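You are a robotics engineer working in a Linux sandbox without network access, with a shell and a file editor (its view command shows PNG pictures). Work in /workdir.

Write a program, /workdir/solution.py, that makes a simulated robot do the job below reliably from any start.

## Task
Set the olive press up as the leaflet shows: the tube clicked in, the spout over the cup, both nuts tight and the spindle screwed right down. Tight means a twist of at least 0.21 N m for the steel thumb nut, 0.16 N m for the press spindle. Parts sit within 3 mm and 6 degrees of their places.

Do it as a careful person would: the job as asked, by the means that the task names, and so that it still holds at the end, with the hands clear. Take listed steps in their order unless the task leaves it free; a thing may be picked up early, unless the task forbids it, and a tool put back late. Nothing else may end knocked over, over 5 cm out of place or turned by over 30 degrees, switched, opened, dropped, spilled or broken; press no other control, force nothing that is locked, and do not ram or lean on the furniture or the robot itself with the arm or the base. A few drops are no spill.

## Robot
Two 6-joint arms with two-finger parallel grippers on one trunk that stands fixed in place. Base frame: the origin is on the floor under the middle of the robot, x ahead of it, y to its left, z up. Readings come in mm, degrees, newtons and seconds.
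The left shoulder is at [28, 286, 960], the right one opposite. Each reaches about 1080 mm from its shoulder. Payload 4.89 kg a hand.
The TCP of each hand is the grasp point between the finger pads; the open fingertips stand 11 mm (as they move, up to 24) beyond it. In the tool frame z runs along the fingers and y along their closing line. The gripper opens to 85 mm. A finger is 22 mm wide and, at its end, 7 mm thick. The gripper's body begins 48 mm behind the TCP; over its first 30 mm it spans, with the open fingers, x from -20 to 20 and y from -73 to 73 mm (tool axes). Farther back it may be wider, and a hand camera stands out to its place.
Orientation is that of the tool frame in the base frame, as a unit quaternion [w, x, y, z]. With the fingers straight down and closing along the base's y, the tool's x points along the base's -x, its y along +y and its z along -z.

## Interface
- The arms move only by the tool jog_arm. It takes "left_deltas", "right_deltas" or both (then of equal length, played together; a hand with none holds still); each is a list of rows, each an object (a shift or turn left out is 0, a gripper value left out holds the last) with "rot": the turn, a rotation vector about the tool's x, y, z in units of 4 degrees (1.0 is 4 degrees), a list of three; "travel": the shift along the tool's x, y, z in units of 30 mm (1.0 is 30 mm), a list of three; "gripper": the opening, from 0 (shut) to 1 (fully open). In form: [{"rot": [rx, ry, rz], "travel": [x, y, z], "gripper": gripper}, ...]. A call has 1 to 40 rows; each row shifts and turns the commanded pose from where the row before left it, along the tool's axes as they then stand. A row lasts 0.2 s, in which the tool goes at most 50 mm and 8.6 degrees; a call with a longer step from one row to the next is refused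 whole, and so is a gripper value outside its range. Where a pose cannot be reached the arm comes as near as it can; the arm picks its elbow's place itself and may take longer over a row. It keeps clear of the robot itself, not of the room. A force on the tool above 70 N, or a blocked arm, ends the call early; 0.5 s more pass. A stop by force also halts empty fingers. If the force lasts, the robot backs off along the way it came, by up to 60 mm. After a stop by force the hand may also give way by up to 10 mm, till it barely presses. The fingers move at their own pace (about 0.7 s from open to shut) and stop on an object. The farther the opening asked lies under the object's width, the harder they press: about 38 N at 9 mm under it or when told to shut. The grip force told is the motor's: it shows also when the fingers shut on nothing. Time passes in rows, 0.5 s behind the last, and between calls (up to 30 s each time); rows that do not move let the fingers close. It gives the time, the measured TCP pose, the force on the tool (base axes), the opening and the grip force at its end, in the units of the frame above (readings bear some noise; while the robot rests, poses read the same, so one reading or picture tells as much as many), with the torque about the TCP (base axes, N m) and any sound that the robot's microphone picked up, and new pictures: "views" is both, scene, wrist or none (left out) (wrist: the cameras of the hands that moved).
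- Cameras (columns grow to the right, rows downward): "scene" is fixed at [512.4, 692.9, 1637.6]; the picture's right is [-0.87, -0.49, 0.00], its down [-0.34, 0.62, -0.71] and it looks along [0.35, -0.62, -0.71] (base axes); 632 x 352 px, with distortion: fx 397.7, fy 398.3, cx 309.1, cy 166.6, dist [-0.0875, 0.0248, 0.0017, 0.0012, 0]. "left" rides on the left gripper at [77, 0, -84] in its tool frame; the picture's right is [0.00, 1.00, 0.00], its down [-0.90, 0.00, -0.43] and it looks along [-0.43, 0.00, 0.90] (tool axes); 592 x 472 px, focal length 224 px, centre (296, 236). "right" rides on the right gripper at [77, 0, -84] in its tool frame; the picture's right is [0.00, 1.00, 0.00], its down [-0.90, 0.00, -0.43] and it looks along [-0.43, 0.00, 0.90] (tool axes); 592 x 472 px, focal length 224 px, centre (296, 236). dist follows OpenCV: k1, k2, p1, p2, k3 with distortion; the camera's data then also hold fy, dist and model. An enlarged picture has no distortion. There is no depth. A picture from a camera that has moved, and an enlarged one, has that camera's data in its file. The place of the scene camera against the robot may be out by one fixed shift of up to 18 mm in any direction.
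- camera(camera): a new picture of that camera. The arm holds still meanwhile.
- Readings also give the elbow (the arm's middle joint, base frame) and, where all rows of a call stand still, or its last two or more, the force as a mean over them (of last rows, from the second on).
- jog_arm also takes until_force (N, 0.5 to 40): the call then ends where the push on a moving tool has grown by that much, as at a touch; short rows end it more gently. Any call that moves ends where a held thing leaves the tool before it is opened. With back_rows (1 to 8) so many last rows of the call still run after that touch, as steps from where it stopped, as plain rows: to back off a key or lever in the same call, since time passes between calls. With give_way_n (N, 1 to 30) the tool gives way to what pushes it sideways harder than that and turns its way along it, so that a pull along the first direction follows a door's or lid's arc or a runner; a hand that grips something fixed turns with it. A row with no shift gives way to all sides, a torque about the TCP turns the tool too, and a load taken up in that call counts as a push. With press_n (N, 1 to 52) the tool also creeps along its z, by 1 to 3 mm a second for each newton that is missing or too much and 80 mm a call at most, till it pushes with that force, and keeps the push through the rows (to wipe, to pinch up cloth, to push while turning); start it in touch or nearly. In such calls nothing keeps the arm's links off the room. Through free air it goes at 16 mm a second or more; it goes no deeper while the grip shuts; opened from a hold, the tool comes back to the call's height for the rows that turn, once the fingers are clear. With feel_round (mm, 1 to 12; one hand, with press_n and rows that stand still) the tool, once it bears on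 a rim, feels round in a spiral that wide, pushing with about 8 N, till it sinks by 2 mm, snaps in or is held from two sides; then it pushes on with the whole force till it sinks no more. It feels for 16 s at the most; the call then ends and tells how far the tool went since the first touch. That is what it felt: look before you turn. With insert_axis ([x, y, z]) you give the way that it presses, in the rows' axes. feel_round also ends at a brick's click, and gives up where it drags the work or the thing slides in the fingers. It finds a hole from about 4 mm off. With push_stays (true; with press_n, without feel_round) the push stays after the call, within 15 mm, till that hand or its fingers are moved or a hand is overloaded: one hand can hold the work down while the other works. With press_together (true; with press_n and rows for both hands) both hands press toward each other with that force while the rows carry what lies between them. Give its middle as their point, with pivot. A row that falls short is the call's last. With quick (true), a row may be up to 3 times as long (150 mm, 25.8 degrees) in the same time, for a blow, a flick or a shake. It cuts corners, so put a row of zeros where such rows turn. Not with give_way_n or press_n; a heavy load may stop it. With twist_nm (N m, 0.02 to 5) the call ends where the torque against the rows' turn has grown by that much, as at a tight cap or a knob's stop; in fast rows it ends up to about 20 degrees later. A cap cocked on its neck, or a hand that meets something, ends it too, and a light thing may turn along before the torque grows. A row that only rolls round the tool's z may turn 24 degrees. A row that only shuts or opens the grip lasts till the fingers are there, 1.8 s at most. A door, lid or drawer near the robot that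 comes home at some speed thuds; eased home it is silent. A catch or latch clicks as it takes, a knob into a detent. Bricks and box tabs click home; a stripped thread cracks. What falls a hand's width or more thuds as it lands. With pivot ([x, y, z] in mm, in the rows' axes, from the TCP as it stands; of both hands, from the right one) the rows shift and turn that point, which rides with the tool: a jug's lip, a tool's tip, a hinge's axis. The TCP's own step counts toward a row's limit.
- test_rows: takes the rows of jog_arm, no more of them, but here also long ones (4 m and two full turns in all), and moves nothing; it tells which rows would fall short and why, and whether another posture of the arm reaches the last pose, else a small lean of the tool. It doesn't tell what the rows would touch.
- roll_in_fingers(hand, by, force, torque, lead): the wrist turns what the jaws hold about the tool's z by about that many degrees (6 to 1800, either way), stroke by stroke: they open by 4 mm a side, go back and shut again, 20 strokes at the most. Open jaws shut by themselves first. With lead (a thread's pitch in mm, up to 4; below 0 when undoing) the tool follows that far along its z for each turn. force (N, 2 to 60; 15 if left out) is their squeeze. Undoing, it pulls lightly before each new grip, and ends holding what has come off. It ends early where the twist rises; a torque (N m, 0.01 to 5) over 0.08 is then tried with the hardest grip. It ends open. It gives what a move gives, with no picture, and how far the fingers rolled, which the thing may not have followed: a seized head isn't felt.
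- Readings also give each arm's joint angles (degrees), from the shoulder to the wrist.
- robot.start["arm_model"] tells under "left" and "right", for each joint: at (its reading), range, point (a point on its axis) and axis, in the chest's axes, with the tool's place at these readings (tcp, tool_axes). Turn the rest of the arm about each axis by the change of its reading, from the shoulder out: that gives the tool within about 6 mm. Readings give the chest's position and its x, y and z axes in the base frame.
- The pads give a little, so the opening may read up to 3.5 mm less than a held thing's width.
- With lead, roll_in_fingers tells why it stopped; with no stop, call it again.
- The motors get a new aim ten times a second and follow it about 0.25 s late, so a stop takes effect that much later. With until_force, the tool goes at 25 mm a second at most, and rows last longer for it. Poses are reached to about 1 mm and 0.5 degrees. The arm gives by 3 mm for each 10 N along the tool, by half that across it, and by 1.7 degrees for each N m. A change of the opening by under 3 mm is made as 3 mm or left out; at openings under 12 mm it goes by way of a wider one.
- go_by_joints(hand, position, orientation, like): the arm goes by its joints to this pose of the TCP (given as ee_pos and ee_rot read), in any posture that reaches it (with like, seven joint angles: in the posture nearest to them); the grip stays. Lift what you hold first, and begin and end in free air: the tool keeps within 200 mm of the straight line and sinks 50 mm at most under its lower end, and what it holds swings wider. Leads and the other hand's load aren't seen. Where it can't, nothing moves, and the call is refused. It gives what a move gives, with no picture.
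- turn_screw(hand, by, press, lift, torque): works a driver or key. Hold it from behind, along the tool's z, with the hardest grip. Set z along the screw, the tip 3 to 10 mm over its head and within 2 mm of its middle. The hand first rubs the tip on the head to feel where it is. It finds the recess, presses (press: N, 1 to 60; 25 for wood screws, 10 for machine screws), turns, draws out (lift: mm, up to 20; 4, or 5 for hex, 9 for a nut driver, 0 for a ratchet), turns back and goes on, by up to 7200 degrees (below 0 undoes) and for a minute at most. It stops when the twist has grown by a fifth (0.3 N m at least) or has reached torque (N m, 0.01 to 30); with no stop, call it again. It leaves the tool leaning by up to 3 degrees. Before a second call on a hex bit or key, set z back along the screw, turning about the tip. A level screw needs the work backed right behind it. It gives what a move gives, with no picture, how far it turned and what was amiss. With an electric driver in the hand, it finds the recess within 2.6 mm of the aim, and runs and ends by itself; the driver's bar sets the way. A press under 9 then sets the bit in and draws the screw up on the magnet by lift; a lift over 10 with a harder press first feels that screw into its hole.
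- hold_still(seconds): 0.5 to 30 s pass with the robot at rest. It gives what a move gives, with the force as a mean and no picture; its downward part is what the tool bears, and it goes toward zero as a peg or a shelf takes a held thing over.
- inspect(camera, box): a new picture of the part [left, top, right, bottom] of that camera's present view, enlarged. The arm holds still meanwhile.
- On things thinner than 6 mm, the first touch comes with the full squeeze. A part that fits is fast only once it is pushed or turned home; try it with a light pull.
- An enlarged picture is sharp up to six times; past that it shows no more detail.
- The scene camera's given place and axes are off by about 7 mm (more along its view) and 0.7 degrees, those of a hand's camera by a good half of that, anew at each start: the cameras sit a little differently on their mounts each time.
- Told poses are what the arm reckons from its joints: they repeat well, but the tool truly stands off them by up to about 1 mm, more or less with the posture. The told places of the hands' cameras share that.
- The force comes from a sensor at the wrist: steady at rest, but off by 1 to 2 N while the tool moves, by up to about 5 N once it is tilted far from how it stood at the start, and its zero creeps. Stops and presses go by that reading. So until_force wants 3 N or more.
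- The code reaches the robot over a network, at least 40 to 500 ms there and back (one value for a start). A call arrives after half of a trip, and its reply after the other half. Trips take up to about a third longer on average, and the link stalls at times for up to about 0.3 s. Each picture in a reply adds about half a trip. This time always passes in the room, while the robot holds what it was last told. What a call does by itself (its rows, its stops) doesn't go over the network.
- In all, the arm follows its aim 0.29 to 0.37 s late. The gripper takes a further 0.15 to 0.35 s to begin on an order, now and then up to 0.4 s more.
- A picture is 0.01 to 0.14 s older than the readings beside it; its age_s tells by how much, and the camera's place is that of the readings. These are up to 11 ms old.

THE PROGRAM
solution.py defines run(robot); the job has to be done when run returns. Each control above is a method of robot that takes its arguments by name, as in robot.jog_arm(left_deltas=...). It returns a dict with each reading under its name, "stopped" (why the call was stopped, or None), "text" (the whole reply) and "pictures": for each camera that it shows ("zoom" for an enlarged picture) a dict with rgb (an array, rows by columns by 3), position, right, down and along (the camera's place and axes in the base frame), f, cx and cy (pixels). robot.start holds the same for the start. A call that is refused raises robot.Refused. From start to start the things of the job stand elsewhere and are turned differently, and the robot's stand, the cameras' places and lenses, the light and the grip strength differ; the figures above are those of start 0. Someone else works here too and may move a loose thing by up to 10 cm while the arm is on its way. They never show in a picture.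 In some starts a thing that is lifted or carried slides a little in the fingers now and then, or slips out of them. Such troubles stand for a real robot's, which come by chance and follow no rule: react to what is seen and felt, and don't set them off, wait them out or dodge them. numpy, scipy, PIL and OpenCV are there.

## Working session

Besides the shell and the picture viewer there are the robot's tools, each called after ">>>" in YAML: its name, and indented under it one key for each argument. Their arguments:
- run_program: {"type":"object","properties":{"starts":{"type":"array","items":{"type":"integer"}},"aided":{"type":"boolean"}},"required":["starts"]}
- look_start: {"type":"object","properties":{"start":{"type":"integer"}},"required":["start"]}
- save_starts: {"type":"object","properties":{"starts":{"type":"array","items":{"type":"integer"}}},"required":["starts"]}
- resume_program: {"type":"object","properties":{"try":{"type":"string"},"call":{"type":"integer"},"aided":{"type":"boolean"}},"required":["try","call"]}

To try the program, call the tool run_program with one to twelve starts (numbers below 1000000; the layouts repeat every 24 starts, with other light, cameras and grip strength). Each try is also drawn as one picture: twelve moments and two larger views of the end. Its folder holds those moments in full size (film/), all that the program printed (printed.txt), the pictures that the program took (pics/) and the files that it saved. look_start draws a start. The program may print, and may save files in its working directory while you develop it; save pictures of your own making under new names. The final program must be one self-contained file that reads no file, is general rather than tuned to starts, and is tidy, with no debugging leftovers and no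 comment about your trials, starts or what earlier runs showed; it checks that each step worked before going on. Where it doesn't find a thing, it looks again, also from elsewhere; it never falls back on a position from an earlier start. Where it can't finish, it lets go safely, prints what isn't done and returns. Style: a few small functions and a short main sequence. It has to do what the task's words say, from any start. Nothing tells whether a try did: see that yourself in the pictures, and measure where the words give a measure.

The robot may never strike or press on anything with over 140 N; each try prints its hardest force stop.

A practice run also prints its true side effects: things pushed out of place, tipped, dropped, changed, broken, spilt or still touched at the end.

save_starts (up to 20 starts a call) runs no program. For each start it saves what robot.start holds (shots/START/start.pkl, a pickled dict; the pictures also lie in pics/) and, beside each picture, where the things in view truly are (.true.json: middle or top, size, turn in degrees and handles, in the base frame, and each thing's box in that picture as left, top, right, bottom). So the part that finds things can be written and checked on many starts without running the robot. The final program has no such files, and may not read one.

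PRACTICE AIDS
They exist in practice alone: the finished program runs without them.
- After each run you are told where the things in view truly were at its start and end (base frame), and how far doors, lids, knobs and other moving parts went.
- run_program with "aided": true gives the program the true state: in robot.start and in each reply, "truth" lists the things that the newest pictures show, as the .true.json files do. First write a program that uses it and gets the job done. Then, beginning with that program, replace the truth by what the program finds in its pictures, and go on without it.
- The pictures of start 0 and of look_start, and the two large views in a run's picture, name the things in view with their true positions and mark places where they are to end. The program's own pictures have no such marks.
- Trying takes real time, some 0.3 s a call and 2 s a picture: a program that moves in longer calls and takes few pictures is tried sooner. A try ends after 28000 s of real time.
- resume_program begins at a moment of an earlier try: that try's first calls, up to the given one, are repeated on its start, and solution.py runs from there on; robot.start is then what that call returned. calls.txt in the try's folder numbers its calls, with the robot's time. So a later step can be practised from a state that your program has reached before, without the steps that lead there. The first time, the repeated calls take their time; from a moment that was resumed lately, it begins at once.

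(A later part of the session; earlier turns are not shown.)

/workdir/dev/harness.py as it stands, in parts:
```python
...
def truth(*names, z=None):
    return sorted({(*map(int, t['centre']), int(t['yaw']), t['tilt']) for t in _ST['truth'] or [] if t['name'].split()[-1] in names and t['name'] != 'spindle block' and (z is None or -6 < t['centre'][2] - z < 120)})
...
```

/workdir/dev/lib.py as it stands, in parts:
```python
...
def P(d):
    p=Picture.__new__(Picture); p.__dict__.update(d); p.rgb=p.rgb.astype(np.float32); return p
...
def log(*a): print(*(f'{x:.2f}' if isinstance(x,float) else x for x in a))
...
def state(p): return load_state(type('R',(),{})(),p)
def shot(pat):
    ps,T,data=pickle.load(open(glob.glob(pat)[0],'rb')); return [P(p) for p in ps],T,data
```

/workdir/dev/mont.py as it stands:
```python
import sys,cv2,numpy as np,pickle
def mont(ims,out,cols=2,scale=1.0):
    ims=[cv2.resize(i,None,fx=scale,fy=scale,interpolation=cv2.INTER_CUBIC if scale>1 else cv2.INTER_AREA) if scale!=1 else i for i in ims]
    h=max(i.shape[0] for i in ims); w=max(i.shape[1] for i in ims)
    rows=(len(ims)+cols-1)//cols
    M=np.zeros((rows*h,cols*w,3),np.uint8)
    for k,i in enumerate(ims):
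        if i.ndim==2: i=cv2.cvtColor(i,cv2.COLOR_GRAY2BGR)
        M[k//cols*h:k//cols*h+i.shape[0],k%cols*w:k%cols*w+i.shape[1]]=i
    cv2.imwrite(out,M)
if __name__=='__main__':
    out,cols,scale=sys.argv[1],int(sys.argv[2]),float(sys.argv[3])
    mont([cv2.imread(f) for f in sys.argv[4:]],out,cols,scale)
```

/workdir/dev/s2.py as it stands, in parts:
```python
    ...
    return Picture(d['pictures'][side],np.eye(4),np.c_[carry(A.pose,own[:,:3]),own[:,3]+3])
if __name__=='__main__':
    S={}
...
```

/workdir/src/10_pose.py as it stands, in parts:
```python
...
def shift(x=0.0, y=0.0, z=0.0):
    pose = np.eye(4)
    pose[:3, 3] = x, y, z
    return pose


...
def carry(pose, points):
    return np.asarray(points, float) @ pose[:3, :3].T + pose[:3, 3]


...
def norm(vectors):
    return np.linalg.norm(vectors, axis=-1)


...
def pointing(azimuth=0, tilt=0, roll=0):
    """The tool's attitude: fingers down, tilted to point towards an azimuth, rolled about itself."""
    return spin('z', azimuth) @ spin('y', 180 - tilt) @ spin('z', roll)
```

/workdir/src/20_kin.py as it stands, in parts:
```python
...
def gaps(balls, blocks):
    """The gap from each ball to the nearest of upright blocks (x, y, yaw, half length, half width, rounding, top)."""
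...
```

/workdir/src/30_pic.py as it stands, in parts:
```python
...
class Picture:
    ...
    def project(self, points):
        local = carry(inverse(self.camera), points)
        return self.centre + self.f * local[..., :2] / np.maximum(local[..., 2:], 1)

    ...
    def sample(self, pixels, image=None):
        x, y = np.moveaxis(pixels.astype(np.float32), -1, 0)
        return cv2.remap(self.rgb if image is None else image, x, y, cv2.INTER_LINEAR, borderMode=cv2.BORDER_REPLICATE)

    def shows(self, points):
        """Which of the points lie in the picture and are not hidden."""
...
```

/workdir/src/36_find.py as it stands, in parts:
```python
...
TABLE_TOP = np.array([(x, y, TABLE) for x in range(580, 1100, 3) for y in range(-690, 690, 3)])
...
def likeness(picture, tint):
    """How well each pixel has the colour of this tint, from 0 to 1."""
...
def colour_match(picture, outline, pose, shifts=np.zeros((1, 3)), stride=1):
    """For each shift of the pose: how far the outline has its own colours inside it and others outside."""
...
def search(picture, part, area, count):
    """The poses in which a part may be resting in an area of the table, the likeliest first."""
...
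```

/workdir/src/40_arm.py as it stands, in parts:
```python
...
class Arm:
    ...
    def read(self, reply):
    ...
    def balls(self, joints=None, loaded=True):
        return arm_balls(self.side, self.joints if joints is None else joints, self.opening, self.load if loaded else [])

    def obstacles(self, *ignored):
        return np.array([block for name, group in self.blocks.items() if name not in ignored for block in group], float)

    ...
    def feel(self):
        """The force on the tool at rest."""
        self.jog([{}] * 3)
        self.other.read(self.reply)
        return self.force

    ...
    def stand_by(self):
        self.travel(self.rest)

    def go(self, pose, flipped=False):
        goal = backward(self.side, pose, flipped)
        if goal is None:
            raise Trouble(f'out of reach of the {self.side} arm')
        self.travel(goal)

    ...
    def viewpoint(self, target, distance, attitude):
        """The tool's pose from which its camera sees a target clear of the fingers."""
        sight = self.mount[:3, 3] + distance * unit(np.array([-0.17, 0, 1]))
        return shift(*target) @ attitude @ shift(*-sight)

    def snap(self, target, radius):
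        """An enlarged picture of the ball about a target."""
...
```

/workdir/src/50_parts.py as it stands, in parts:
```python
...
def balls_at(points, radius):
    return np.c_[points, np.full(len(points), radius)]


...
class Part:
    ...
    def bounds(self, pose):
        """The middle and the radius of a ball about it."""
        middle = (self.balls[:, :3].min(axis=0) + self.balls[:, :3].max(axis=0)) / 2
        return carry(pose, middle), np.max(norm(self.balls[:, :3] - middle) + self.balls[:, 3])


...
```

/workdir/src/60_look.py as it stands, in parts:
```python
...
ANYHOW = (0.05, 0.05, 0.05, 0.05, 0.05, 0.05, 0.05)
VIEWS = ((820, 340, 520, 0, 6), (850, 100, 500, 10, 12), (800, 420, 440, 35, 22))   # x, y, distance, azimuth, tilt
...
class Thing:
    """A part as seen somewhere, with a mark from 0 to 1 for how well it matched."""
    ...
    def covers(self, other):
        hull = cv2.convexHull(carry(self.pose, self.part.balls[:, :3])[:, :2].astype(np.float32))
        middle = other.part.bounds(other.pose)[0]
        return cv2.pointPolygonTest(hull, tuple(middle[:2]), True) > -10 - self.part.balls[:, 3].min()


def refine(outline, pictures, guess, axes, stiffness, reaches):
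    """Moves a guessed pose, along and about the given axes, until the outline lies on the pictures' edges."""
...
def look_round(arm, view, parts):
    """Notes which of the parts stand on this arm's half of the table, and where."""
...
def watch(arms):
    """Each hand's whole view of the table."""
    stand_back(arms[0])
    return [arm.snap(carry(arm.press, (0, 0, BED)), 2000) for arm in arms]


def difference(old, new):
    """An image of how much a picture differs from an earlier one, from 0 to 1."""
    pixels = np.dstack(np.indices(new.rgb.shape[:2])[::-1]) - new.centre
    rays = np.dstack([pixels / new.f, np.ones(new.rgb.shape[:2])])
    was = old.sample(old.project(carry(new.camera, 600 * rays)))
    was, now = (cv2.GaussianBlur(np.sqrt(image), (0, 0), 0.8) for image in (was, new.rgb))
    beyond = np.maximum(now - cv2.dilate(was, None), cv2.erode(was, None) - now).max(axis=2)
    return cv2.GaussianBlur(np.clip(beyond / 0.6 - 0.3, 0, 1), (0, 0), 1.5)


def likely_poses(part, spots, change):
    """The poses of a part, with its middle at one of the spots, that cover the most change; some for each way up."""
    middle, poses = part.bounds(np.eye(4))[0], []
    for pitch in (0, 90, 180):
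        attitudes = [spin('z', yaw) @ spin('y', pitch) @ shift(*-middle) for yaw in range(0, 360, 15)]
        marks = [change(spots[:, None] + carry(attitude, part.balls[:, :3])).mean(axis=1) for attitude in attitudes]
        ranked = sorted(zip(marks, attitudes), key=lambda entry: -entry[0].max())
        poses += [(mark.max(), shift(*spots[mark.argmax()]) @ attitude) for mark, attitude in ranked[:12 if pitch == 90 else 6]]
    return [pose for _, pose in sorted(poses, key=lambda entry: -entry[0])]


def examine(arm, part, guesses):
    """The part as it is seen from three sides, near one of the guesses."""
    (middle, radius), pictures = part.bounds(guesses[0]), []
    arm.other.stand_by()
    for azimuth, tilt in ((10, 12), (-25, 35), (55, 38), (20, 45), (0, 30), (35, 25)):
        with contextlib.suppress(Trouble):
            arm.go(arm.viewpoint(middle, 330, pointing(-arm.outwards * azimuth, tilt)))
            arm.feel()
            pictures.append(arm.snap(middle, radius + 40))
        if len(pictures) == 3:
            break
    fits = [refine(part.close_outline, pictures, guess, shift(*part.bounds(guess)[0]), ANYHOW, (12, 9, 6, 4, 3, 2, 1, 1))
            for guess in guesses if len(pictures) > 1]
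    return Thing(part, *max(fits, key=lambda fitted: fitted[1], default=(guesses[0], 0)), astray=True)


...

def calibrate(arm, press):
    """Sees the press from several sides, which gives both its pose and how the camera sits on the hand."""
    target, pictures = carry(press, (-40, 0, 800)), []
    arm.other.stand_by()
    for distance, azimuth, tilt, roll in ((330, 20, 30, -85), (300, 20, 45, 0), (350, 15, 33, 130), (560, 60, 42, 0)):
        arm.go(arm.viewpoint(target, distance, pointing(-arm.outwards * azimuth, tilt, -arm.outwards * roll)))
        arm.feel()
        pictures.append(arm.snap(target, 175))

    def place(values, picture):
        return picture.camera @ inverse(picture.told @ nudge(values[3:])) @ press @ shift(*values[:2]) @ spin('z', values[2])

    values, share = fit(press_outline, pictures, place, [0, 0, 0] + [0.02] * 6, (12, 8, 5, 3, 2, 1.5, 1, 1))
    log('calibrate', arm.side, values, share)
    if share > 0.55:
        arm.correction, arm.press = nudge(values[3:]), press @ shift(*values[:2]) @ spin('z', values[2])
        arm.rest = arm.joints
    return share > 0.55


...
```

View /tmp/w.png

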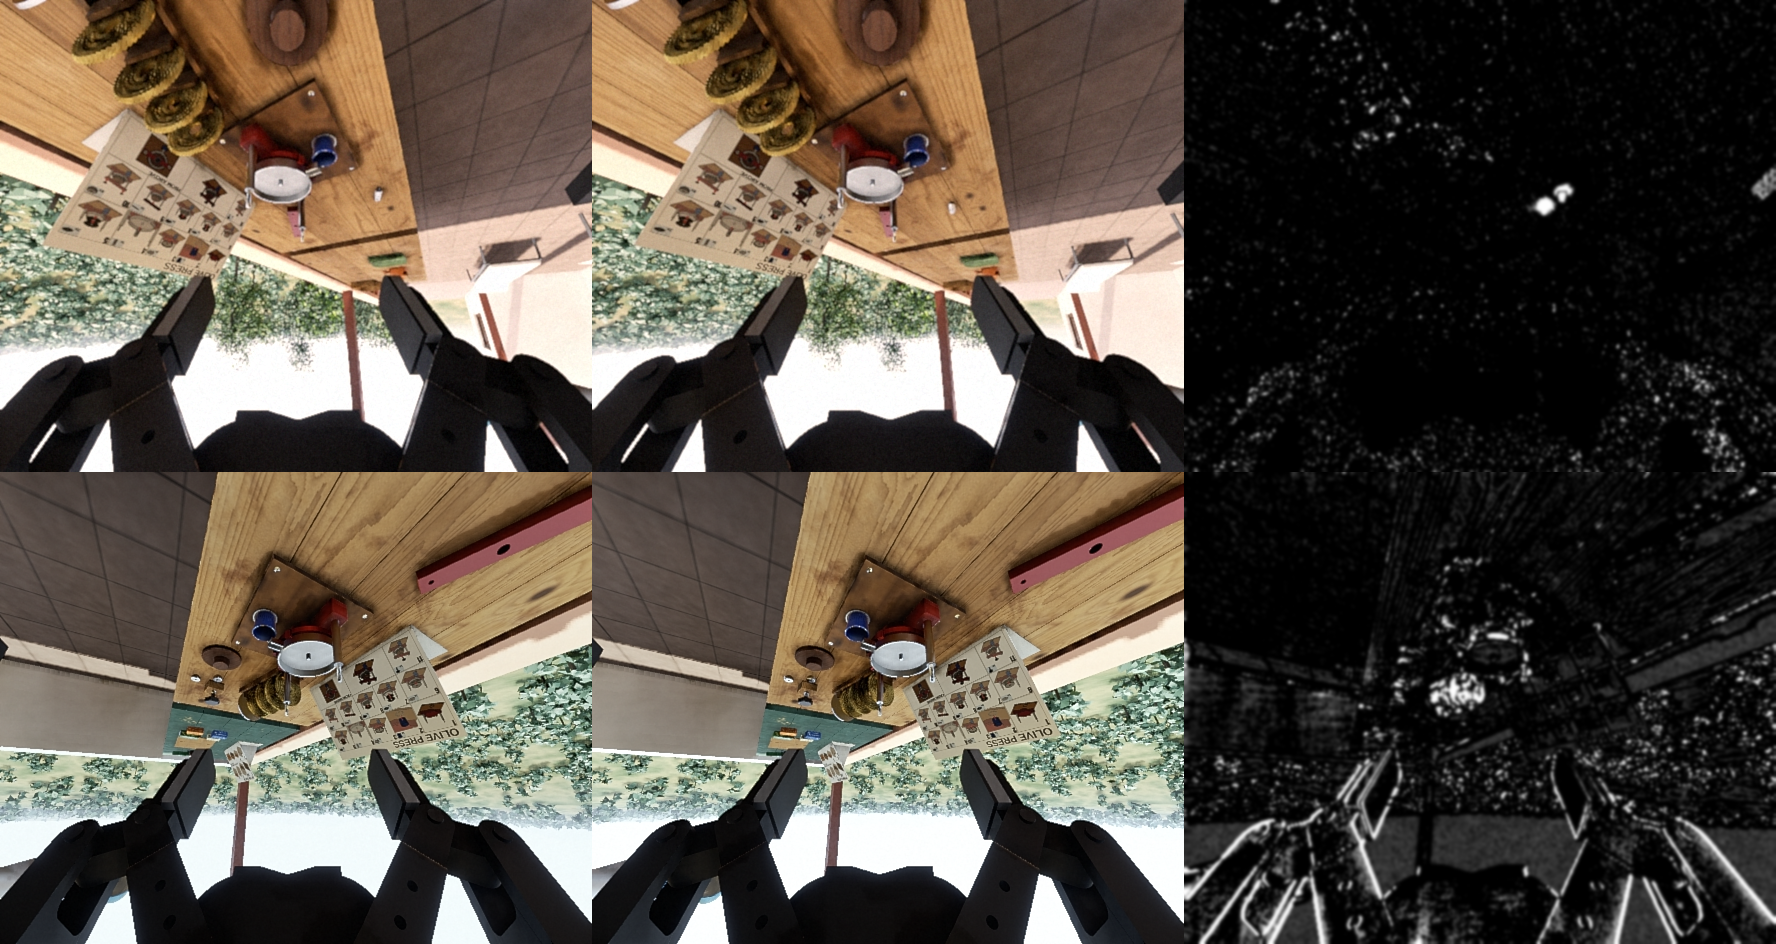

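```bash
cd /workdir && for f in $(grep -l 'left the tool' runs/*/log.txt); do echo "== $f"; grep -B3 -A2 'left the tool' $f | grep -v -e 'joints allow' -e 'stops so far' | cut -c1-200 | head -8; done
```

```text
== runs/013_start0/log.txt
[114 282s] plan tube 84.41 [-17.  39.  98. 116.  62.  53.] [ 24.  59.  72. 185.  97.   5.]
[118 300s] seen tube [ 0.02  0.67 -1.3   0.47 -0.01 -1.29] 0.6018128
[125 311s] grip tube 21.90 37.90 [-0.2 -0.6 -1.5] [-0.02  0.01 -0.01]
[126 313s]    TEXT stopped in row 4 (left hand): the held thing left the tool; the commanded pose is now the measured one
[126 313s] TROUBLE the left arm did not get through (stopped in row 4 (left hand): the held thing left the tool; the commanded pose is now the measured one)
[127 313s] hold tube [-2.45  0.26 -2.46 -0.01 -0.18 -0.01] 0.11
[127 313s] STATE over_tube
== runs/014_start1/log.txt
[106 251s] grip tube 21.60 45.20 [0.  1.8 1.9] [-0.24 -0.02  0.09]
[108 254s] lifted 21.60 [-0.4  1.7 -0.9] [-0.21 -0.01  0.07]
[109 258s]    TEXT heard: thud
[109 258s]    TEXT stopped in row 15 (left hand): the held thing left the tool; the commanded pose is now the measured one
[109 258s] TROUBLE the left arm did not get through (stopped in row 15 (left hand): the held thing left the tool; the commanded pose is now the measured one)
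[115 271s] round right nut [ 679. -411.] 1.00; nut [ 754. -360.] 1.00; mat [ 915. -402.] 0.64; mat [ 919. -350.] 0.63; block [ 712. -243.] 0.52; mat [ 927. -298.] 0.43; spindle [ 774. -566.] 0.42; mat
[120 295s] round left beam [977. 360.] 0.59; tube [743. 293.] 0.40; spindle [829. 614.] 0.15;
== runs/024_start0/log.txt
[392 872s] seen beam [ 0.59  1.83 -0.   -0.01  0.    0.76] 0.63912576
[396 878s] there [-0.1  -0.02 -0.   -0.    0.    0.  ] 0.41409668
[398 881s] grip beam 40.00 37.80 [-0.2 -0.4  2.6] [-0.11  0.12  0.11]
[399 883s]    TEXT stopped in row 4 (left hand): the held thing left the tool; the commanded pose is now the measured one
[399 883s]    at [798.1 395.3 811.5] [0.4, 0.4, 1.3] 28.10
[399 883s] TROUBLE the left arm did not get through (stopped in row 4 (left hand): the held thing left the tool; the commanded pose is now the measured one) [('red cross beam', [796.0, 403.0, 752.0], 
[405 897s] round right nut [ 724. -402.] 0.86; spindle [ 728. -476.] 0.77; nut [ 658. -437.] 0.61; stand [ 892. -478.] 0.30;
[410 911s] round left beam [794. 403.] 0.60; spindle [936. 612.] 0.17;
== runs/024_start13/log.txt
[111 268s] there [ 0.01 -0.04  0.14 -0.04 -0.01  0.  ] 0.51517224
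[113 271s] grip tube 21.60 37.90 [-0.5 -2.3  1.8] [ 0.22 -0.09  0.18]
[115 274s] lifted 21.60 [-0.5 -2.5 -1. ] [ 0.29 -0.09  0.23]
[117 287s]    TEXT stopped in row 16 (left hand): the held thing left the tool; the commanded pose is now the measured one
[117 287s]    at [856.4 -47.3 906. ] [0.0, -0.4, 0.4] 10.50
[117 287s] TROUBLE the left arm did not get through (stopped in row 16 (left hand): the held thing left the tool; the commanded pose is now the measured one) [('centre tube', [871.0, -51.0, 846.0], 0)
[123 298s] round right nut [ 779. -581.] 0.75; nut [ 720. -383.] 0.66; spindle [ 877. -606.] 0.56; mat [ 906. -314.] 0.46; block [ 726. -253.] 0.38; mat [ 896. -417.] 0.32; mat [ 904. -262.] 0.31; mat
[128 318s] round left beam [942. 263.] 0.74; spindle [940. 610.] 0.18;
== runs/025_start1/log.txt
[408 902s] seen nut [-0.02  0.98 -0.    0.    0.    0.  ] 0.7777778
[412 908s] there [ 0.02 -0.52 -0.   -0.    0.   -0.  ] 0.98601395
[414 911s] grip nut 29.50 45.10 [-0.7  1.3  0.6] [-0.2  -0.11 -0.08]
[415 912s]    TEXT stopped in row 4 (right hand): the held thing left the tool; the commanded pose is now the measured one
[415 912s]    at [ 748.3 -357.6  812.2] [-0.6, 1.2, -0.6] 18.00
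[415 912s] TROUBLE the right arm did not get through (stopped in row 4 (right hand): the held thing left the tool; the commanded pose is now the measured one) [('steel thumb nut', [679.0, -410.0, 748.
[422 922s] round right nut [ 753. -360.] 1.00; nut [ 679. -411.] 0.94; spindle [ 774. -567.] 0.40; stand [ 750. -463.] 1.00;
[423 922s] closer nut [ 753.17 -360.58  740.  ] 0.93055165
== runs/027_start1/log.txt
[590 1244s] STATE over_spindle
[596 1255s] lower [-0.11  0.65 -3.26] [-1.8  0.3  1.2] [ 0.02 -0.11 -0.07] True
[601 1262s] 0 at 38 z -3.3 -3.0 [-1.1  4.5  3.4] [0.3  0.09 0.03] [([869.0, -51.0, 876.0], -173.0, 0), ([870.0, -50.0, 943.0], 112.0, 0)]
[603 1267s]    TEXT stopped in row 1 (right hand): the held thing left the tool; the commanded pose is now the measured one
[603 1267s]    at [ 869.   -57.1 1002.6] [-0.7, -0.5, 1.2] 43.60
[607 1275s] 1 at 38 z -3.6 2.3 [-4.3  0.1  9.3] [0.   0.05 0.04] [([869.0, -51.0, 876.0], -173.0, 0), ([870.0, -50.0, 943.0], 49.0, 0)]
[613 1286s] 2 at 38 z -3.9 1.4 [-9.2 -1.9  9.9] [0.04 0.16 0.02] [([869.0, -51.0, 876.0], -173.0, 0), ([870.0, -50.0, 943.0], -11.0, 0)]
[615 1292s]    TEXT stopped in row 1 (right hand): the held thing left the tool; the commanded pose is now the measured one
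== runs/028_start2/log.txt
[122 304s]    TEXT heard: thud
[122 304s]    TEXT stopped in row 36 (left hand): the held thing left the tool; the commanded pose is now the measured one
[122 304s]    at [ 856.7   56.2 1085.1] [-0.6, 3.1, -1.1] 9.80
[122 304s] TROUBLE the left arm did not get through (stopped in row 36 (left hand): the held thing left the tool; the commanded pose is now the measured one) [(870, 99, 836, -177, 68)]
== runs/030_start0/log.txt
[87 212s] plan pan left plan_move 84.88 [  0.  48.  78. 126.  90.  43.] [ 20.  61.  41. 102.  90.  70.]
[91 231s] seen pan [ 0.04 -0.3  -0.   -0.    0.    0.08] 0.7506613
[98 243s] grip pan 4.10 [1.9 1.3 0.4]
[100 248s]    TEXT stopped in row 7 (left hand): the held thing left the tool; the commanded pose is now the measured one
[100 248s]    at [801.6 286.9 933.6] [1.5, 0.1, -0.1] 0.00
[100 248s] TROUBLE the left arm did not get through (stopped in row 7 (left hand): the held thing left the tool; the commanded pose is now the measured one) [(796, 315, 753, -110, 1)]
[100 248s] STATE stray100
[114 278s] stray pan [796. 276. 766.] -> [799.79 308.06 744.29] [0.1  0.11 0.99] 0.45 [(796, 315, 752, -110, 0)]
== runs/030_start3/log.txt
[253 707s] TROUBLE the right arm did not get through (stopped in row 21 (right hand): the force on the tool passed its limit at 75 N (the readings are from after the stop); the commanded pose is now t
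[254 709s] aim off [ 2.5  -0.52 -0.99 -0.31  0.21  0.38]
[254 709s] STATE stray254
[255 711s]    TEXT stopped in row 10 (right hand): the held thing left the tool; the commanded pose is now the measured one
[255 711s]    at [ 836.4 -256.3  991.9] [-0.7, 0.5, 1.3] 8.40
[255 711s] TROUBLE the right arm did not get through (stopped in row 10 (right hand): the held thing left the tool; the commanded pose is now the measured one) [(997, 97, 751, -21, 90)]
[255 711s] STATE stray255
[256 715s]    TEXT heard: thud
```

```bash
cd /workdir && sed -n '125,140p' runs/030_start3/calls.txt | cut -c1-260; echo; sed -n '122,132p' runs/030_start8/calls.txt | cut -c1-260;  echo; sed -n '438,446p' runs/030_start0/calls.txt | cut -c1-260; echo; sed -n '200,207p' runs/030_start10/calls.txt | cut -c1-260
```

```text
125 334.0 s inspect
126 334.5 s inspect
127 338.7 s jog_arm
128 340.4 s jog_arm
129 340.8 s inspect
130 349.6 s inspect
131 352.1 s jog_arm
132 361.1 s jog_arm
133 362.4 s jog_arm
134 364.0 s jog_arm
135 364.4 s inspect
136 365.9 s jog_arm
137 369.2 s jog_arm
138 370.8 s jog_arm
139 373.4 s jog_arm
140 382.5 s jog_arm

122 285.3 s jog_arm
123 286.6 s jog_arm
124 286.7 s inspect
125 287.7 s jog_arm
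126 289.2 s jog_arm
127 290.8 s jog_arm
128 292.3 s jog_arm
129 293.8 s jog_arm
130 296.8 s jog_arm
131 298.1 s jog_arm
132 300.4 s jog_arm

438 1056.2 s inspect
439 1057.3 s jog_arm
440 1058.8 s jog_arm
441 1060.4 s jog_arm
442 1061.9 s jog_arm
443 1063.5 s jog_arm
444 1066.6 s jog_arm
445 1068.0 s jog_arm
446 1070.1 s jog_arm

200 464.0 s jog_arm
201 465.7 s jog_arm
202 466.6 s jog_arm
203 468.1 s jog_arm
204 469.7 s jog_arm
205 472.9 s jog_arm
206 474.2 s jog_arm
207 476.3 s jog_arm
```

```bash
cd /workdir && cat runs/*/log.txt | grep -oE '\] grip [a-z]+' | sort | uniq -c; for f in runs/*/log.txt; do n=$(grep -cE '\] grip (mat|disc)' $f); [ $n -gt 0 ] && echo -n "$(dirname $f | cut -d/ -f2):$n "; done; echo; grep -h '\] hold' runs/02[4-9]*/log.txt runs/030*/log.txt | awk '{$1="";$2="";print}' | sort | cut -c1-90 | awk '{printf "%s | ", $0; if (NR%2==0) print ""}'
```

```text
     10 ] grip beam
      9 ] grip block
     23 ] grip cup
      9 ] grip disc
     38 ] grip mat
     14 ] grip nut
     28 ] grip pan
      7 ] grip spindle
     35 ] grip tube
020_start0:2 021_start0:3 024_start0:5 024_start1:5 024_start2:2 024_start8:5 028_start0:5 028_start1:5 028_start10:5 028_start13:5 028_start8:5 
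  hold beam [ 0.3 0.83 -0.63 0.15 -0.08 -0.15] 0.75 |   hold beam [ 0.47 0.93 -0.46 -0.15 0.22 -0.23] 0.75 | 
  hold beam [ 0.74 -0.23 -0.63 -0.31 0.15 0.09] 0.74 |   hold beam [ 1.77 0.3 -2.65 -0.37 0.47 -0.1 ] 0.71 | 
  hold beam [-0.21 0.94 1.5 -0.06 0.21 -0.29] 0.72 |   hold beam [-0.72 1.08 -0.09 0.24 0.13 -0.06] 0.85 | 
  hold beam [-1.23 -0.16 1.25 0.14 -0.1 0.2 ] 0.81 |   hold beam [-1.27 -0.33 1.14 -0.08 0.18 -0.1 ] 0.76 | 
  hold block [ 0.08 -1.39 -0.52 0.03 0.08 -0.01] 0.80 |   hold block [ 0.12 0.37 -0.26 0.03 -0.14 -0.02] 0.88 | 
  hold block [ 1.01 0.36 -0.03 -0.09 -0.5 0.02] 0.66 |   hold block [ 1.05 0.07 -0.09 0.21 -0.48 1.06] 0.72 | 
  hold block [-0.14 -0.56 -0.23 0.47 -0.33 1.28] 0.77 |   hold block [-0.55 0.79 -0.29 0.04 -0.61 -0.01] 0.80 | 
  hold block [-0.7 -2.1 0.16 -0.04 0.02 0.01] 0.82 |   hold block [-0.81 0.61 -0.03 0.15 0.02 0.64] 0.81 | 
  hold cup [ 0.06 0.33 0.06 0.02 0.86 -0. ] 0.78 |   hold cup [ 0.07 -0.74 0.18 -0.04 0.92 0. ] 0.85 | 
  hold cup [ 0.23 -0.4 0.33 0.17 -0.34 -0. ] 0.82 |   hold cup [ 0.24 0.35 -0.34 -0.11 0.36 0.02] 0.84 | 
  hold cup [ 0.35 -0.16 -0.05 0.02 0.9 -0. ] 0.80 |   hold cup [ 0.39 -0.69 -0.2 -0.03 0.88 0. ] 0.82 | 
  hold cup [ 0.49 0.34 -0.29 0.09 -0.67 0. ] 0.83 |   hold cup [ 0.76 0.14 -0.2 0.11 -0.33 0. ] 0.83 | 
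  hold cup [ 1.15 1.38 -0.43 -0.11 -0.86 -0. ] 0.84 |   hold cup [ 1.39 0.91 -1.12 0.05 -0.35 0. ] 0.84 | 
  hold cup [-0.03 -0.48 0.11 0.02 -0.98 0.01] 0.83 |   hold cup [-0.05 -0.04 0.11 0.14 -1.05 -0. ] 0.84 | 
  hold cup [-0.06 -0.54 0.57 0.01 -1.05 0. ] 0.85 |   hold cup [-0.31 0.23 -0.62 -0.13 -0.3 0.03] 0.82 | 
  hold cup [-0.38 -0.76 0. -0.07 -0.89 0. ] 0.77 |   hold cup [-0.51 0.49 0.4 0.09 -0.82 -0. ] 0.85 | 
  hold cup [-2.68 0.16 0.99 -0.02 -1.67 0.01] 0.80 |   hold cup [-4.44 0.62 2.09 -0.03 0.87 0.02] 0.76 | 
  hold disc [ 0.37 -0.21 0.95 -0.19 0.09 0.23] 0.90 |   hold disc [ 0.37 1.29 2.17 0.53 -0. -0.02] 0.90 | 
  hold disc [ 1.11 0.44 2.91 0.23 0. -0.42] 0.82 |   hold disc [-0.71 0.36 -0.37 0.36 -1.1 -0.02] 0.89 | 
  hold disc [-0.97 0.15 1.06 0.37 -0. 0.04] 0.96 |   hold disc [-1.59 -0.63 2.35 -0.64 -0.02 -0.09] 0.93 | 
  hold disc [-1.59 0.41 2.2 0.29 -0. 0.2 ] 0.93 |   hold disc [-4.93 -1.43 1.79 -0.39 0. 0.07] 0.94 | 
  hold mat [ 0.2 -0.55 0.41 0.18 0. -0.08] 0.79 |   hold mat [ 0.37 -0.09 -0.2 0.08 0. -0.04] 0.77 | 
  hold mat [ 0.38 -0.39 1.38 0.02 0. -0.19] 0.81 |   hold mat [ 0.46 -0.95 0.94 0.11 0. -0.26] 0.72 | 
  hold mat [ 0.61 0.86 2.01 0.01 -0.7 0.1 ] 0.83 |   hold mat [ 1.45 -0.48 -3.1 -0.05 0.37 -0.03] 0.74 | 
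  hold mat [ 1.93 -0.35 -0. 0.2 0.41 -0.22] 0.77 |   hold mat [-0.02 -0.68 1.51 -0.07 -0.23 -0.29] 0.72 | 
  hold mat [-0.11 0.74 1.52 -0.3 0. 0.06] 0.89 |   hold mat [-0.41 0.19 1.08 -0.01 -1.57 -0.05] 0.81 | 
  hold mat [-0.79 0.48 0.68 -0.06 -1.04 0.07] 0.78 |   hold mat [-1.04 -0.43 1.87 -0.21 0. -0.1 ] 0.85 | 
  hold mat [-1.07 -0.75 1.46 -0.11 0.54 -0.25] 0.70 |   hold mat [-1.16 -0.2 1.21 -0.31 -0. -0.31] 0.87 | 
  hold mat [-1.28 0.48 -0.94 0.08 -0.16 0.11] 0.82 |   hold mat [-1.41 -0.94 1.46 -0.03 0.4 -0.03] 0.70 | 
  hold mat [-1.42 0.8 0.64 -0.23 -0.07 0.32] 0.86 |   hold mat [-1.54 -0.2 2.17 -0.18 1.11 -0.11] 0.75 | 
  hold mat [-1.56 0.55 0.61 -0.37 0. 0.12] 0.92 |   hold mat [-1.66 -0.23 0.48 -0.17 -0. -0.08] 0.82 | 
  hold mat [-2. -1. 1.35 -0.12 0. 0.04] 0.94 |   hold mat [-2.03 -0.1 0.81 0.18 0. 0.03] 0.87 | 
  hold mat [-2.43 0.05 0.53 0. -0. 0.27] 0.92 |   hold mat [-2.48 0.39 -0.46 -0.43 0. -0.2 ] 0.82 | 
  hold mat [-2.67 -1.62 0.51 0.02 0. -0.11] 0.71 |   hold mat [-2.75 -0.14 -1.31 -0.27 0. -0.33] 0.86 | 
  hold mat [-2.94 0.52 -3.56 -0.06 -1.16 0.04] 0.78 |   hold mat [-3.04 -0.56 -0.92 -0.31 -0. -0.06] 0.69 | 
  hold mat [-3.39 0.07 0.27 -0.2 -0. -0.09] 0.86 |   hold mat [-4.11 0.31 0.24 0.19 0. 0.04] 0.81 | 
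  hold mat [-4.24 -0.1 -0.73 -0. -0. -0.16] 0.83 |   hold mat [-4.38 0.45 -0.95 -0.16 -0. 0.03] 0.85 | 
  hold mat [-4.7 0.5 -2.35 -0.05 -1.47 0.01] 0.86 |   hold mat [-4.72 0.06 -3.26 0.12 -0.24 0.01] 0.80 | 
  hold nut [ 0.08 0.1 0.21 -0.02 2.05 0.02] 0.74 |   hold nut [ 0.13 -0.37 -0.5 0.04 -2.04 -0.02] 0.75 | 
  hold nut [ 0.4 -0.14 -0.64 0.02 2.43 0. ] 0.74 |   hold nut [ 0.51 -1.81 -0.93 -0.09 1.14 0.05] 0.92 | 
  hold nut [ 0.64 -0.1 -0.73 0. -0.18 -0. ] 0.71 |   hold nut [ 0.78 -0.82 -1.92 -0.02 2.33 0. ] 0.79 | 
  hold nut [ 0.79 -0.07 -0.11 0.01 1.16 -0. ] 0.79 |   hold nut [ 1.16 -0.42 -0.28 -0.01 -0.53 0. ] 0.88 | 
  hold nut [ 1.82 0.03 -1.88 -0. -4.95 -0.03] 0.80 |   hold nut [-0.04 -0.3 0.87 0.55 0.72 1.32] 0.94 | 
  hold nut [-0.14 -0.1 0.15 -0.04 0.58 0.02] 0.82 |   hold nut [-0.33 -1.36 0.62 -0.01 1.61 0.01] 0.79 | 
  hold nut [-0.34 0.23 -0.19 -0.01 1.54 0. ] 0.82 |   hold nut [-0.48 0.15 0.25 -0.03 0.89 0.01] 0.85 | 
  hold nut [-0.49 0.23 0.48 -0.02 0.9 -0.3 ] 0.92 |   hold nut [-0.5 -0.44 0.9 -0.03 2.74 0.01] 0.69 | 
  hold nut [-0.62 0.1 0.72 0.01 -3.13 0.01] 0.90 |   hold nut [-1.91 0.69 2.04 -0.09 0.19 0.08] 0.84 | 
  hold nut [-3.56 -0.53 4.03 0. -0.89 -0.01] 0.68 |   hold nut [-3.74 0.28 4.43 -0.02 1.65 0.02] 0.70 | 
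  hold pan [ 0.04 -1.89 -0.03 0.18 0.55 3.84] 0.76 |   hold pan [ 0.42 1.83 -0.08 -0.84 -0.33 1.37] 0.92 | 
  hold pan [ 0.63 -1.95 0.91 0.77 0.49 4.53] 0.78 |   hold pan [-0.05 -0.47 1.32 -0.75 -0.27 0.28] 0.91 | 
  hold pan [-0.1 -0.65 0.24 1.22 0.14 3.25] 0.90 |   hold pan [-0.14 -0.24 1.16 -0.55 0.04 0.68] 0.95 | 
  hold pan [-0.19 0.21 1.1 -0.8 -0.41 1.85] 0.91 |   hold pan [-0.21 0.22 1.09 -0.62 -0.31 1.51] 0.86 | 
  hold pan [-0.28 1.41 -0.49 -0.66 0.09 3.36] 0.87 |   hold pan [-0.31 0.7 0.36 -0.56 -0.4 1.86] 0.86 | 
  hold pan [-0.43 1.23 0.21 -0.57 -0.22 0.85] 0.90 |   hold pan [-0.48 0.8 1.26 -0.57 -0.25 1.45] 0.97 | 
  hold pan [-0.57 0.98 0.74 -0.7 -0.27 1.77] 0.92 |   hold pan [-2.98 1.57 1.78 -1.36 -1.43 4.12] 0.91 | 
  hold pan [-3.18 0.5 2.46 -0.69 -2.05 4.82] 0.90 |   hold pan [-4.27 0.51 2.92 -0.53 -1.09 5.68] 0.95 | 
  hold pan [-7.33 -1.52 1.34 1.18 0.05 -1.57] 0.72 |   hold pan [12.21 0.57 0.37 0.06 -0.98 -6.74] 0.29 | 
  hold spindle [ 0.65 0.02 -2.63 0.27 -0.25 -0.02] 0.78 |   hold spindle [ 1.21 -0.03 -0.53 0.26 1.41 0.43] 0.70 | 
  hold spindle [-0.07 0.68 -0.28 0.13 1.02 -0.32] 0.81 |   hold spindle [-0.3 -0.09 0.04 0.55 1.17 -0.8 ] 0.80 | 
  hold spindle [-1.49 0.89 0.64 -3.08 -0.43 -2.28] 0.79 |   hold spindle [-1.92 1.01 1.52 -9.62 0.19 -6.05] 0.67 | 
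  hold tube [ -0.05 -1.31 -1.38 -11.04 -0.1 -10.86] 0.55 |   hold tube [ -0.5 -0.51 -0.59 -12.35 -0.06 -8.45] 0.68 | 
  hold tube [ 0.34 -2.17 -0.16 -7.17 0.47 -7.07] 0.65 |   hold tube [ 0.66 0.79 -1.15 -0.07 0.18 0.1 ] 0.69 | 
  hold tube [ 1.93 -0.19 -0.88 -0.01 -1.59 -0.01] 0.98 |   hold tube [-0.12 -0.67 -1.04 0.11 2.46 -0.18] 0.74 | 
  hold tube [-0.57 0.5 -0.68 0.03 0.22 -0.04] 0.69 |   hold tube [-0.72 0.57 0.78 0.02 2.93 -0.01] 0.59 | 
  hold tube [-0.84 0.66 0.03 0.22 0.61 0. ] 0.69 |   hold tube [-1.56 0.03 0.39 -0.14 2.21 0.12] 0.61 | 
```

```bash
cd /workdir && cat > dev/w2.py <<'E'
exec(open('/workdir/dev/lib.py').read())
import re
out=[]
for f in sorted(glob.glob('runs/030_start*/f*_examine_*.pkl')):
    ps,T,(guesses,press,tr)=shot(f); name=f.split('_')[-1][:-4]; part=globals()[name.upper()]; T=T[0]
    c=[t['centre'] for t in tr if t['name'].split()[-1]==name]
    mid=part.bounds(T)[0]; d=min(norm(mid-x) for x in c) if c else 999
    n=int(f.split('/f')[1][:4]); 
    line=[l for l in open(f.rsplit('/',1)[0]+'/log.txt') if l.startswith(f'[{n} ') and '] stray' in l][0]
    share=float(re.search(r'\] (\d\.\d\d) \[',line).group(1))
    pts=carry(T,part.balls[:,:3])
    if name=='tube': pts=carry(T,[(0,0,z) for z in range(6,56,6)])
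    ins=[p.sample(p.project(pts)[None],cv2.dilate(likeness(p,part.tint),np.ones((9,9))))[0].mean() for p in ps]
    cm=[colour_match(p,part.outline,T)[0] for p in ps]
    out.append((d,share,np.mean(ins),np.mean(cm),f.split('/')[1][4:],n,name))
for o in sorted(out):
    if o[0]<40 or o[1]>0.55 or o[2]>0.3: print('%.0f share %.2f in %.2f cm %.2f'%o[:4],*o[4:])
E
python3 dev/w2.py
```

```text
0 share 0.86 in 0.91 cm 0.68 start1 152 tube
1 share 0.85 in 0.83 cm 0.68 start2 150 tube
1 share 0.81 in 0.96 cm 0.74 start8 202 tube
1 share 0.84 in 1.00 cm 0.74 start10 289 tube
1 share 0.81 in 0.96 cm 0.78 start1 175 tube
1 share 0.84 in 0.89 cm 0.58 start10 221 tube
1 share 0.85 in 0.93 cm 0.46 start2 178 tube
1 share 0.85 in 0.89 cm 0.59 start10 199 tube
2 share 0.90 in 0.51 cm 0.55 start10 173 tube
2 share 0.83 in 0.25 cm 0.06 start8 302 tube
5 share 0.71 in 0.92 cm 0.65 start10 147 tube
6 share 0.72 in 0.43 cm 0.43 start3 174 tube
11 share 0.45 in 0.72 cm 0.59 start0 114 pan
67 share 0.24 in 0.31 cm -0.01 start0 141 pan
82 share 0.26 in 0.35 cm 0.09 start0 132 pan
308 share 0.37 in 0.48 cm 0.08 start3 199 tube
343 share 0.66 in 0.00 cm 0.09 start3 244 tube
486 share 0.66 in 0.01 cm 0.08 start3 219 tube
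561 share 0.71 in 0.03 cm 0.07 start2 240 tube
574 share 0.67 in 0.00 cm 0.08 start0 217 tube
597 share 0.68 in 0.00 cm 0.10 start0 340 tube
600 share 0.64 in 0.01 cm 0.07 start0 270 tube
603 share 0.70 in 0.00 cm 0.06 start2 214 tube
606 share 0.65 in 0.02 cm 0.08 start0 295 tube
608 share 0.66 in 0.00 cm 0.07 start0 245 tube
610 share 0.67 in 0.01 cm 0.07 start0 384 tube
611 share 0.66 in 0.00 cm 0.07 start0 482 tube
655 share 0.69 in 0.00 cm 0.07 start2 227 tube
662 share 0.69 in 0.00 cm 0.04 start2 262 tube
662 share 0.65 in 0.00 cm 0.06 start2 301 tube
664 share 0.64 in 0.00 cm 0.06 start2 288 tube
674 share 0.65 in 0.00 cm 0.07 start2 275 tube
675 share 0.65 in 0.00 cm 0.07 start0 460 tube
833 share 0.63 in 0.04 cm 0.11 start8 161 tube
1009 share 0.48 in 0.55 cm 0.11 start0 406 tube
1078 share 0.77 in 0.00 cm 0.07 start1 223 tube
1092 share 0.73 in 0.00 cm 0.11 start1 266 tube
1125 share 0.72 in 0.04 cm 0.09 start1 356 tube
1126 share 0.72 in 0.00 cm 0.06 start1 279 tube
1138 share 0.73 in 0.02 cm 0.07 start1 236 tube
1159 share 0.72 in 0.09 cm 0.08 start1 210 tube
1180 share 0.59 in 0.30 cm 0.09 start1 257 tube
1190 share 0.58 in 0.25 cm 0.10 start1 201 tube
```

```bash
cd /workdir && cat > dev/w3.py <<'E'
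exec(open('/workdir/dev/lib.py').read())
import time
def difference(old,new,tint):
    pixels = np.dstack(np.indices(new.rgb.shape[:2])[::-1]) - new.centre
    rays = np.dstack([pixels / new.f, np.ones(new.rgb.shape[:2])])
    was = old.sample(old.project(carry(new.camera, 500 * rays)))
    was, now = (cv2.GaussianBlur(np.sqrt(image), (0, 0), 1.2) for image in (was, new.rgb))
    beyond = np.maximum(now - cv2.dilate(was, None), cv2.erode(was, None) - now).max(axis=2)
    own = cv2.dilate(likeness(new,tint), None)
    return cv2.GaussianBlur(np.clip(beyond / 0.6 - 0.3, 0, 1)*(0.3+0.7*own), (0, 0), 1.5)
if __name__=='__main__':
  for f in sorted(glob.glob('runs/030_start*/f*_watch_*.pkl')):
    b,a,tr=pickle.load(open(f,'rb')); name=f.split('_')[-1][:-4]; part=globals()[name.upper()]
    n=int(f.split('/f')[1][:4])
    c=[t['centre'] for t in tr if t['name'].split()[-1]==name]
    if not c or c[0][2]<700 or n>300: continue
    L,R,_=state(f.rsplit('/',1)[0]+f'/state_stray{n}.pkl')
    t0=time.time()
    images=[(P(new),difference(P(old),P(new),part.tint)) for old,new in zip(b,a)]
    def change(points):
        seen=np.array([p.shows(points) for p,_ in images]); v=np.array([p.sample(p.project(points),im) for p,im in images])
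        return (v*seen).sum(0)/(seen.sum(0)+0.5)
    for p,_ in images: p.hiders=p.hiders[:0]
    room = TABLE_TOP[::2, None] + np.outer(range(8, 210, 6), (0, 0, 1))
    spots = np.vstack([piece[change(piece) > 0.1] for piece in np.array_split(room, 8)])
    height = np.concatenate([gaps(balls_at(piece, 0), L.obstacles()) for piece in np.array_split(spots, 20)])
    spots = spots[(height > -3) & (height < 35)]
    res=[]; N=len(spots)
    for _ in range(3):
        if not len(spots): break
        T=likely_poses(part, spots[::len(spots) // 2000 + 1], change)[0]
        middle, radius = part.bounds(T)
        res.append(f'{norm(middle-c[0]):.0f}:{change(carry(T,part.balls[:,:3])[None]).mean():.2f}')
        spots=spots[norm(spots - middle) > 20 + radius / 3]
    print(f[9:],c[0],N,res,f'{time.time()-t0:.1f}')
E
python3 dev/w3.py
```

```text
start0/f0100_watch_pan.pkl [796.0, 315.0, 752.0] 42409 ['24:0.45', '54:0.43', '32:0.38'] 9.8
start0/f0194_watch_tube.pkl [764.0, 299.0, 751.0] 19930 ['14:0.66', '23:0.66', '48:0.53'] 1.3
start0/f0229_watch_tube.pkl [764.0, 299.0, 751.0] 46184 ['14:0.66', '20:0.66', '52:0.57'] 2.7
start0/f0245_watch_tube.pkl [764.0, 299.0, 751.0] 21132 ['16:0.66', '23:0.65', '53:0.51'] 1.2
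start0/f0279_watch_tube.pkl [764.0, 299.0, 751.0] 31619 ['10:0.66', '27:0.66', '52:0.55'] 1.5
start0/f0295_watch_tube.pkl [764.0, 299.0, 751.0] 38759 ['14:0.65', '27:0.65', '50:0.44'] 2.4
start1/f0138_watch_tube.pkl [804.0, 516.0, 751.0] 49811 ['12:0.62', '53:0.61', '20:0.57'] 2.3
start1/f0161_watch_tube.pkl [612.0, 178.0, 751.0] 34094 ['11:0.68', '44:0.43', '40:0.50'] 1.9
start10/f0133_watch_tube.pkl [848.0, 327.0, 751.0] 10506 ['7:0.65', '34:0.62', '29:0.61'] 1.0
start10/f0159_watch_tube.pkl [860.0, 115.0, 751.0] 106611 ['560:0.55', '11:0.59', '613:0.55'] 6.1
start10/f0185_watch_tube.pkl [735.0, 60.0, 751.0] 15555 ['3:0.78', '32:0.49', '31:0.43'] 1.2
start10/f0207_watch_tube.pkl [735.0, 60.0, 751.0] 21240 ['12:0.63', '30:0.48', '32:0.41'] 1.4
start10/f0245_watch_tube.pkl [800.0, 399.0, 751.0] 42029 ['4:0.62', '29:0.62', '36:0.60'] 2.5
start2/f0136_watch_tube.pkl [875.0, 278.0, 751.0] 37209 ['16:0.74', '24:0.50', '32:0.46'] 2.3
start2/f0164_watch_tube.pkl [904.0, 76.0, 825.0] 40699 ['10:0.58', '29:0.44', '32:0.41'] 2.3
start2/f0200_watch_tube.pkl [800.0, 406.0, 751.0] 24929 ['4:0.61', '33:0.57', '40:0.45'] 1.7
start2/f0214_watch_tube.pkl [800.0, 406.0, 751.0] 45861 ['10:0.62', '26:0.56', '46:0.52'] 2.2
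start2/f0227_watch_tube.pkl [800.0, 406.0, 751.0] 42277 ['23:0.60', '19:0.59', '53:0.45'] 2.6
start2/f0248_watch_tube.pkl [800.0, 406.0, 751.0] 86984 ['33:0.58', '10:0.57', '994:0.49'] 3.3
start2/f0262_watch_tube.pkl [800.0, 406.0, 751.0] 97855 ['14:0.60', '43:0.54', '993:0.53'] 3.8
start2/f0275_watch_tube.pkl [800.0, 406.0, 751.0] 102371 ['22:0.57', '20:0.55', '1058:0.50'] 4.6
start2/f0288_watch_tube.pkl [800.0, 406.0, 751.0] 78714 ['33:0.59', '9:0.59', '33:0.53'] 3.1
start3/f0160_watch_tube.pkl [991.0, 92.0, 751.0] 21099 ['10:0.39', '37:0.26', '40:0.23'] 1.5
start3/f0176_watch_tube.pkl [991.0, 92.0, 751.0] 114851 ['704:0.61', '644:0.59', '670:0.59'] 7.1
start3/f0230_watch_tube.pkl [991.0, 92.0, 751.0] 50078 ['185:0.34', '163:0.33', '223:0.31'] 2.7
start3/f0254_watch_tube.pkl [997.0, 97.0, 751.0] 49832 ['208:0.33', '176:0.32', '28:0.31'] 2.6
start3/f0255_watch_tube.pkl [997.0, 97.0, 751.0] 192673 ['54:0.80', '32:0.80', '39:0.79'] 8.3
start8/f0147_watch_tube.pkl [889.0, 375.0, 751.0] 52582 ['22:0.63', '21:0.63', '50:0.60'] 4.0
start8/f0161_watch_tube.pkl [889.0, 375.0, 751.0] 49570 ['44:0.60', '4:0.61', '34:0.53'] 3.2
start8/f0227_watch_tube.pkl [801.0, 401.0, 751.0] 27708 ['5:0.60', '52:0.57', '42:0.46'] 1.7
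start8/f0288_watch_tube.pkl [922.0, -50.0, 845.0] 24875 ['6:0.54', '37:0.43', '107:0.37'] 1.8
```

```bash
cd /workdir && python3 - <<'E'
import re
p='src/60_look.py'; s=open(p).read()
a=s.index('def difference(old, new):'); b=s.index('def likely_poses')
s=s[:a]+'''def difference(old, new, tint):
    """An image of two layers: how far a picture has taken on a tint since an earlier one, and where it is not hidden."""
    pixels = np.dstack(np.indices(new.rgb.shape[:2])[::-1]) - new.centre
    points = carry(new.camera, 500 * np.dstack([pixels / new.f, np.ones(new.rgb.shape[:2])]))
    was, now = (cv2.GaussianBlur(np.sqrt(image), (0, 0), 1.2) for image in (old.sample(old.project(points)), new.rgb))
    beyond = np.maximum(now - cv2.dilate(was, None), cv2.erode(was, None) - now).max(axis=2)
    change = np.clip(beyond / 0.6 - 0.3, 0, 1) * (0.3 + 0.7 * cv2.dilate(likeness(new, tint), None))
    seen = new.shows(points)
    return np.dstack([seen * cv2.GaussianBlur(change, (0, 0), 1.5), seen])


'''+s[b:]
a=s.index('def examine('); b=s.index('def calibrate(')
s=s[:a]+'''def changed_places(part, before, after, blocks):
    """For each of the places where the pictures have changed most, the poses in which the part may lie there."""
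    images = [(new, difference(old, new, part.tint)) for old, new in zip(before, after)]

    def change(points):
        total = sum(picture.sample(picture.project(points), image) for picture, image in images)
        return total[..., 0] / (total[..., 1] + 0.5)

    room = TABLE_TOP[::2, None] + np.outer(range(8, 210, 6), (0, 0, 1))
    spots = np.vstack([piece[change(piece) > 0.17] for piece in np.array_split(room, 8)])
    height = np.concatenate([gaps(balls_at(piece, 0), blocks) for piece in np.array_split(spots, 20)])
    spots = spots[(height > -3) & (height < 35)]
    for _ in range(4):
        if len(spots):
            middle, radius = part.bounds(likely_poses(part, spots[::len(spots) // 3000 + 1], change)[0])
            near = norm(spots - middle) < 20 + radius / 3
            yield likely_poses(part, spots[near], change)
            spots = spots[~near]


def examine(arm, part, guesses):
    """The part as it is seen from three sides, near one of the guesses."""
    (middle, radius), pictures = part.bounds(guesses[0]), []
    arm.other.stand_by()
    for azimuth, tilt in ((10, 12), (-25, 35), (55, 38), (20, 45), (0, 30), (35, 25)):
        with contextlib.suppress(Trouble):
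            arm.go(arm.viewpoint(middle, 330, pointing(-arm.outwards * azimuth, tilt)))
            arm.feel()
            pictures.append(arm.snap(middle, radius + 40))
        if len(pictures) == 3:
            break

    def attempt(guess):
        pose, share = refine(part.close_outline, pictures, guess, shift(*part.bounds(guess)[0]), ANYHOW, (12, 9, 6, 4, 3, 2, 1, 1))
        inside = carry(pose, part.balls[None, :, :3])
        own = np.mean([picture.sample(picture.project(inside), cv2.dilate(likeness(picture, part.tint), np.ones((15, 15))))
                       for picture in pictures])
        return Thing(part, pose, share * min(1, own / 0.2), astray=True)

    return max(map(attempt, guesses), key=lambda thing: thing.mark) if len(pictures) > 1 else Thing(part, guesses[0], 0)


def find_stray(arms, part, parts, before, others):
    """Like find, for a part that has fallen since the pictures from before, which showed the others; None if it is not seen."""
    after, resting = watch(arms), []
    for arm in arms:
        look_round(arm, VIEWS[0], parts)
        after.append(arm.table_view)
        resting += [[thing.pose @ other for other in (np.eye(4), *part.lookalikes, part.overturned())] for thing in arm.things
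                    if thing.part is part and all(norm((thing.pose - other.pose)[:3, 3]) > 10 for other in others)]
    blocks = arms[0].obstacles(*(thing for arm in arms for thing in arm.things if thing.part is part))
    for guesses in itertools.chain(resting, changed_places(part, before, after, blocks)):
        arm = max(arms, key=lambda arm: arm.outwards * (guesses[0][1, 3] - arm.press[1, 3]))
        thing = examine(arm, part, guesses)
        log('stray', part.name, len(guesses), part.bounds(guesses[0])[0], '->', part.bounds(thing.pose)[0], thing.pose[:3, 2], thing.mark, truth(part.name))
        if thing.mark > 0.6:
            for each in arms:
                note(each, [other for other in each.things if not thing.covers(other) or other in others] + [thing] * (each is arm))
            return arm, thing
    return None


'''+s[b:]
open(p,'w').write(s)
E
grep -n "arm.things" src/*.py
```

```text
src/60_look.py:115:    for thing in arm.things:
src/60_look.py:117:    arm.things = things
src/60_look.py:126:        return [thing.mark for thing in arm.things if thing.part is part] + [0]
src/60_look.py:130:        for thing in (thing for thing in arm.things if thing.part is part):
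src/60_look.py:215:        resting += [[thing.pose @ other for other in (np.eye(4), *part.lookalikes, part.overturned())] for thing in arm.things
src/60_look.py:217:    blocks = arms[0].obstacles(*(thing for arm in arms for thing in arm.things if thing.part is part))
```

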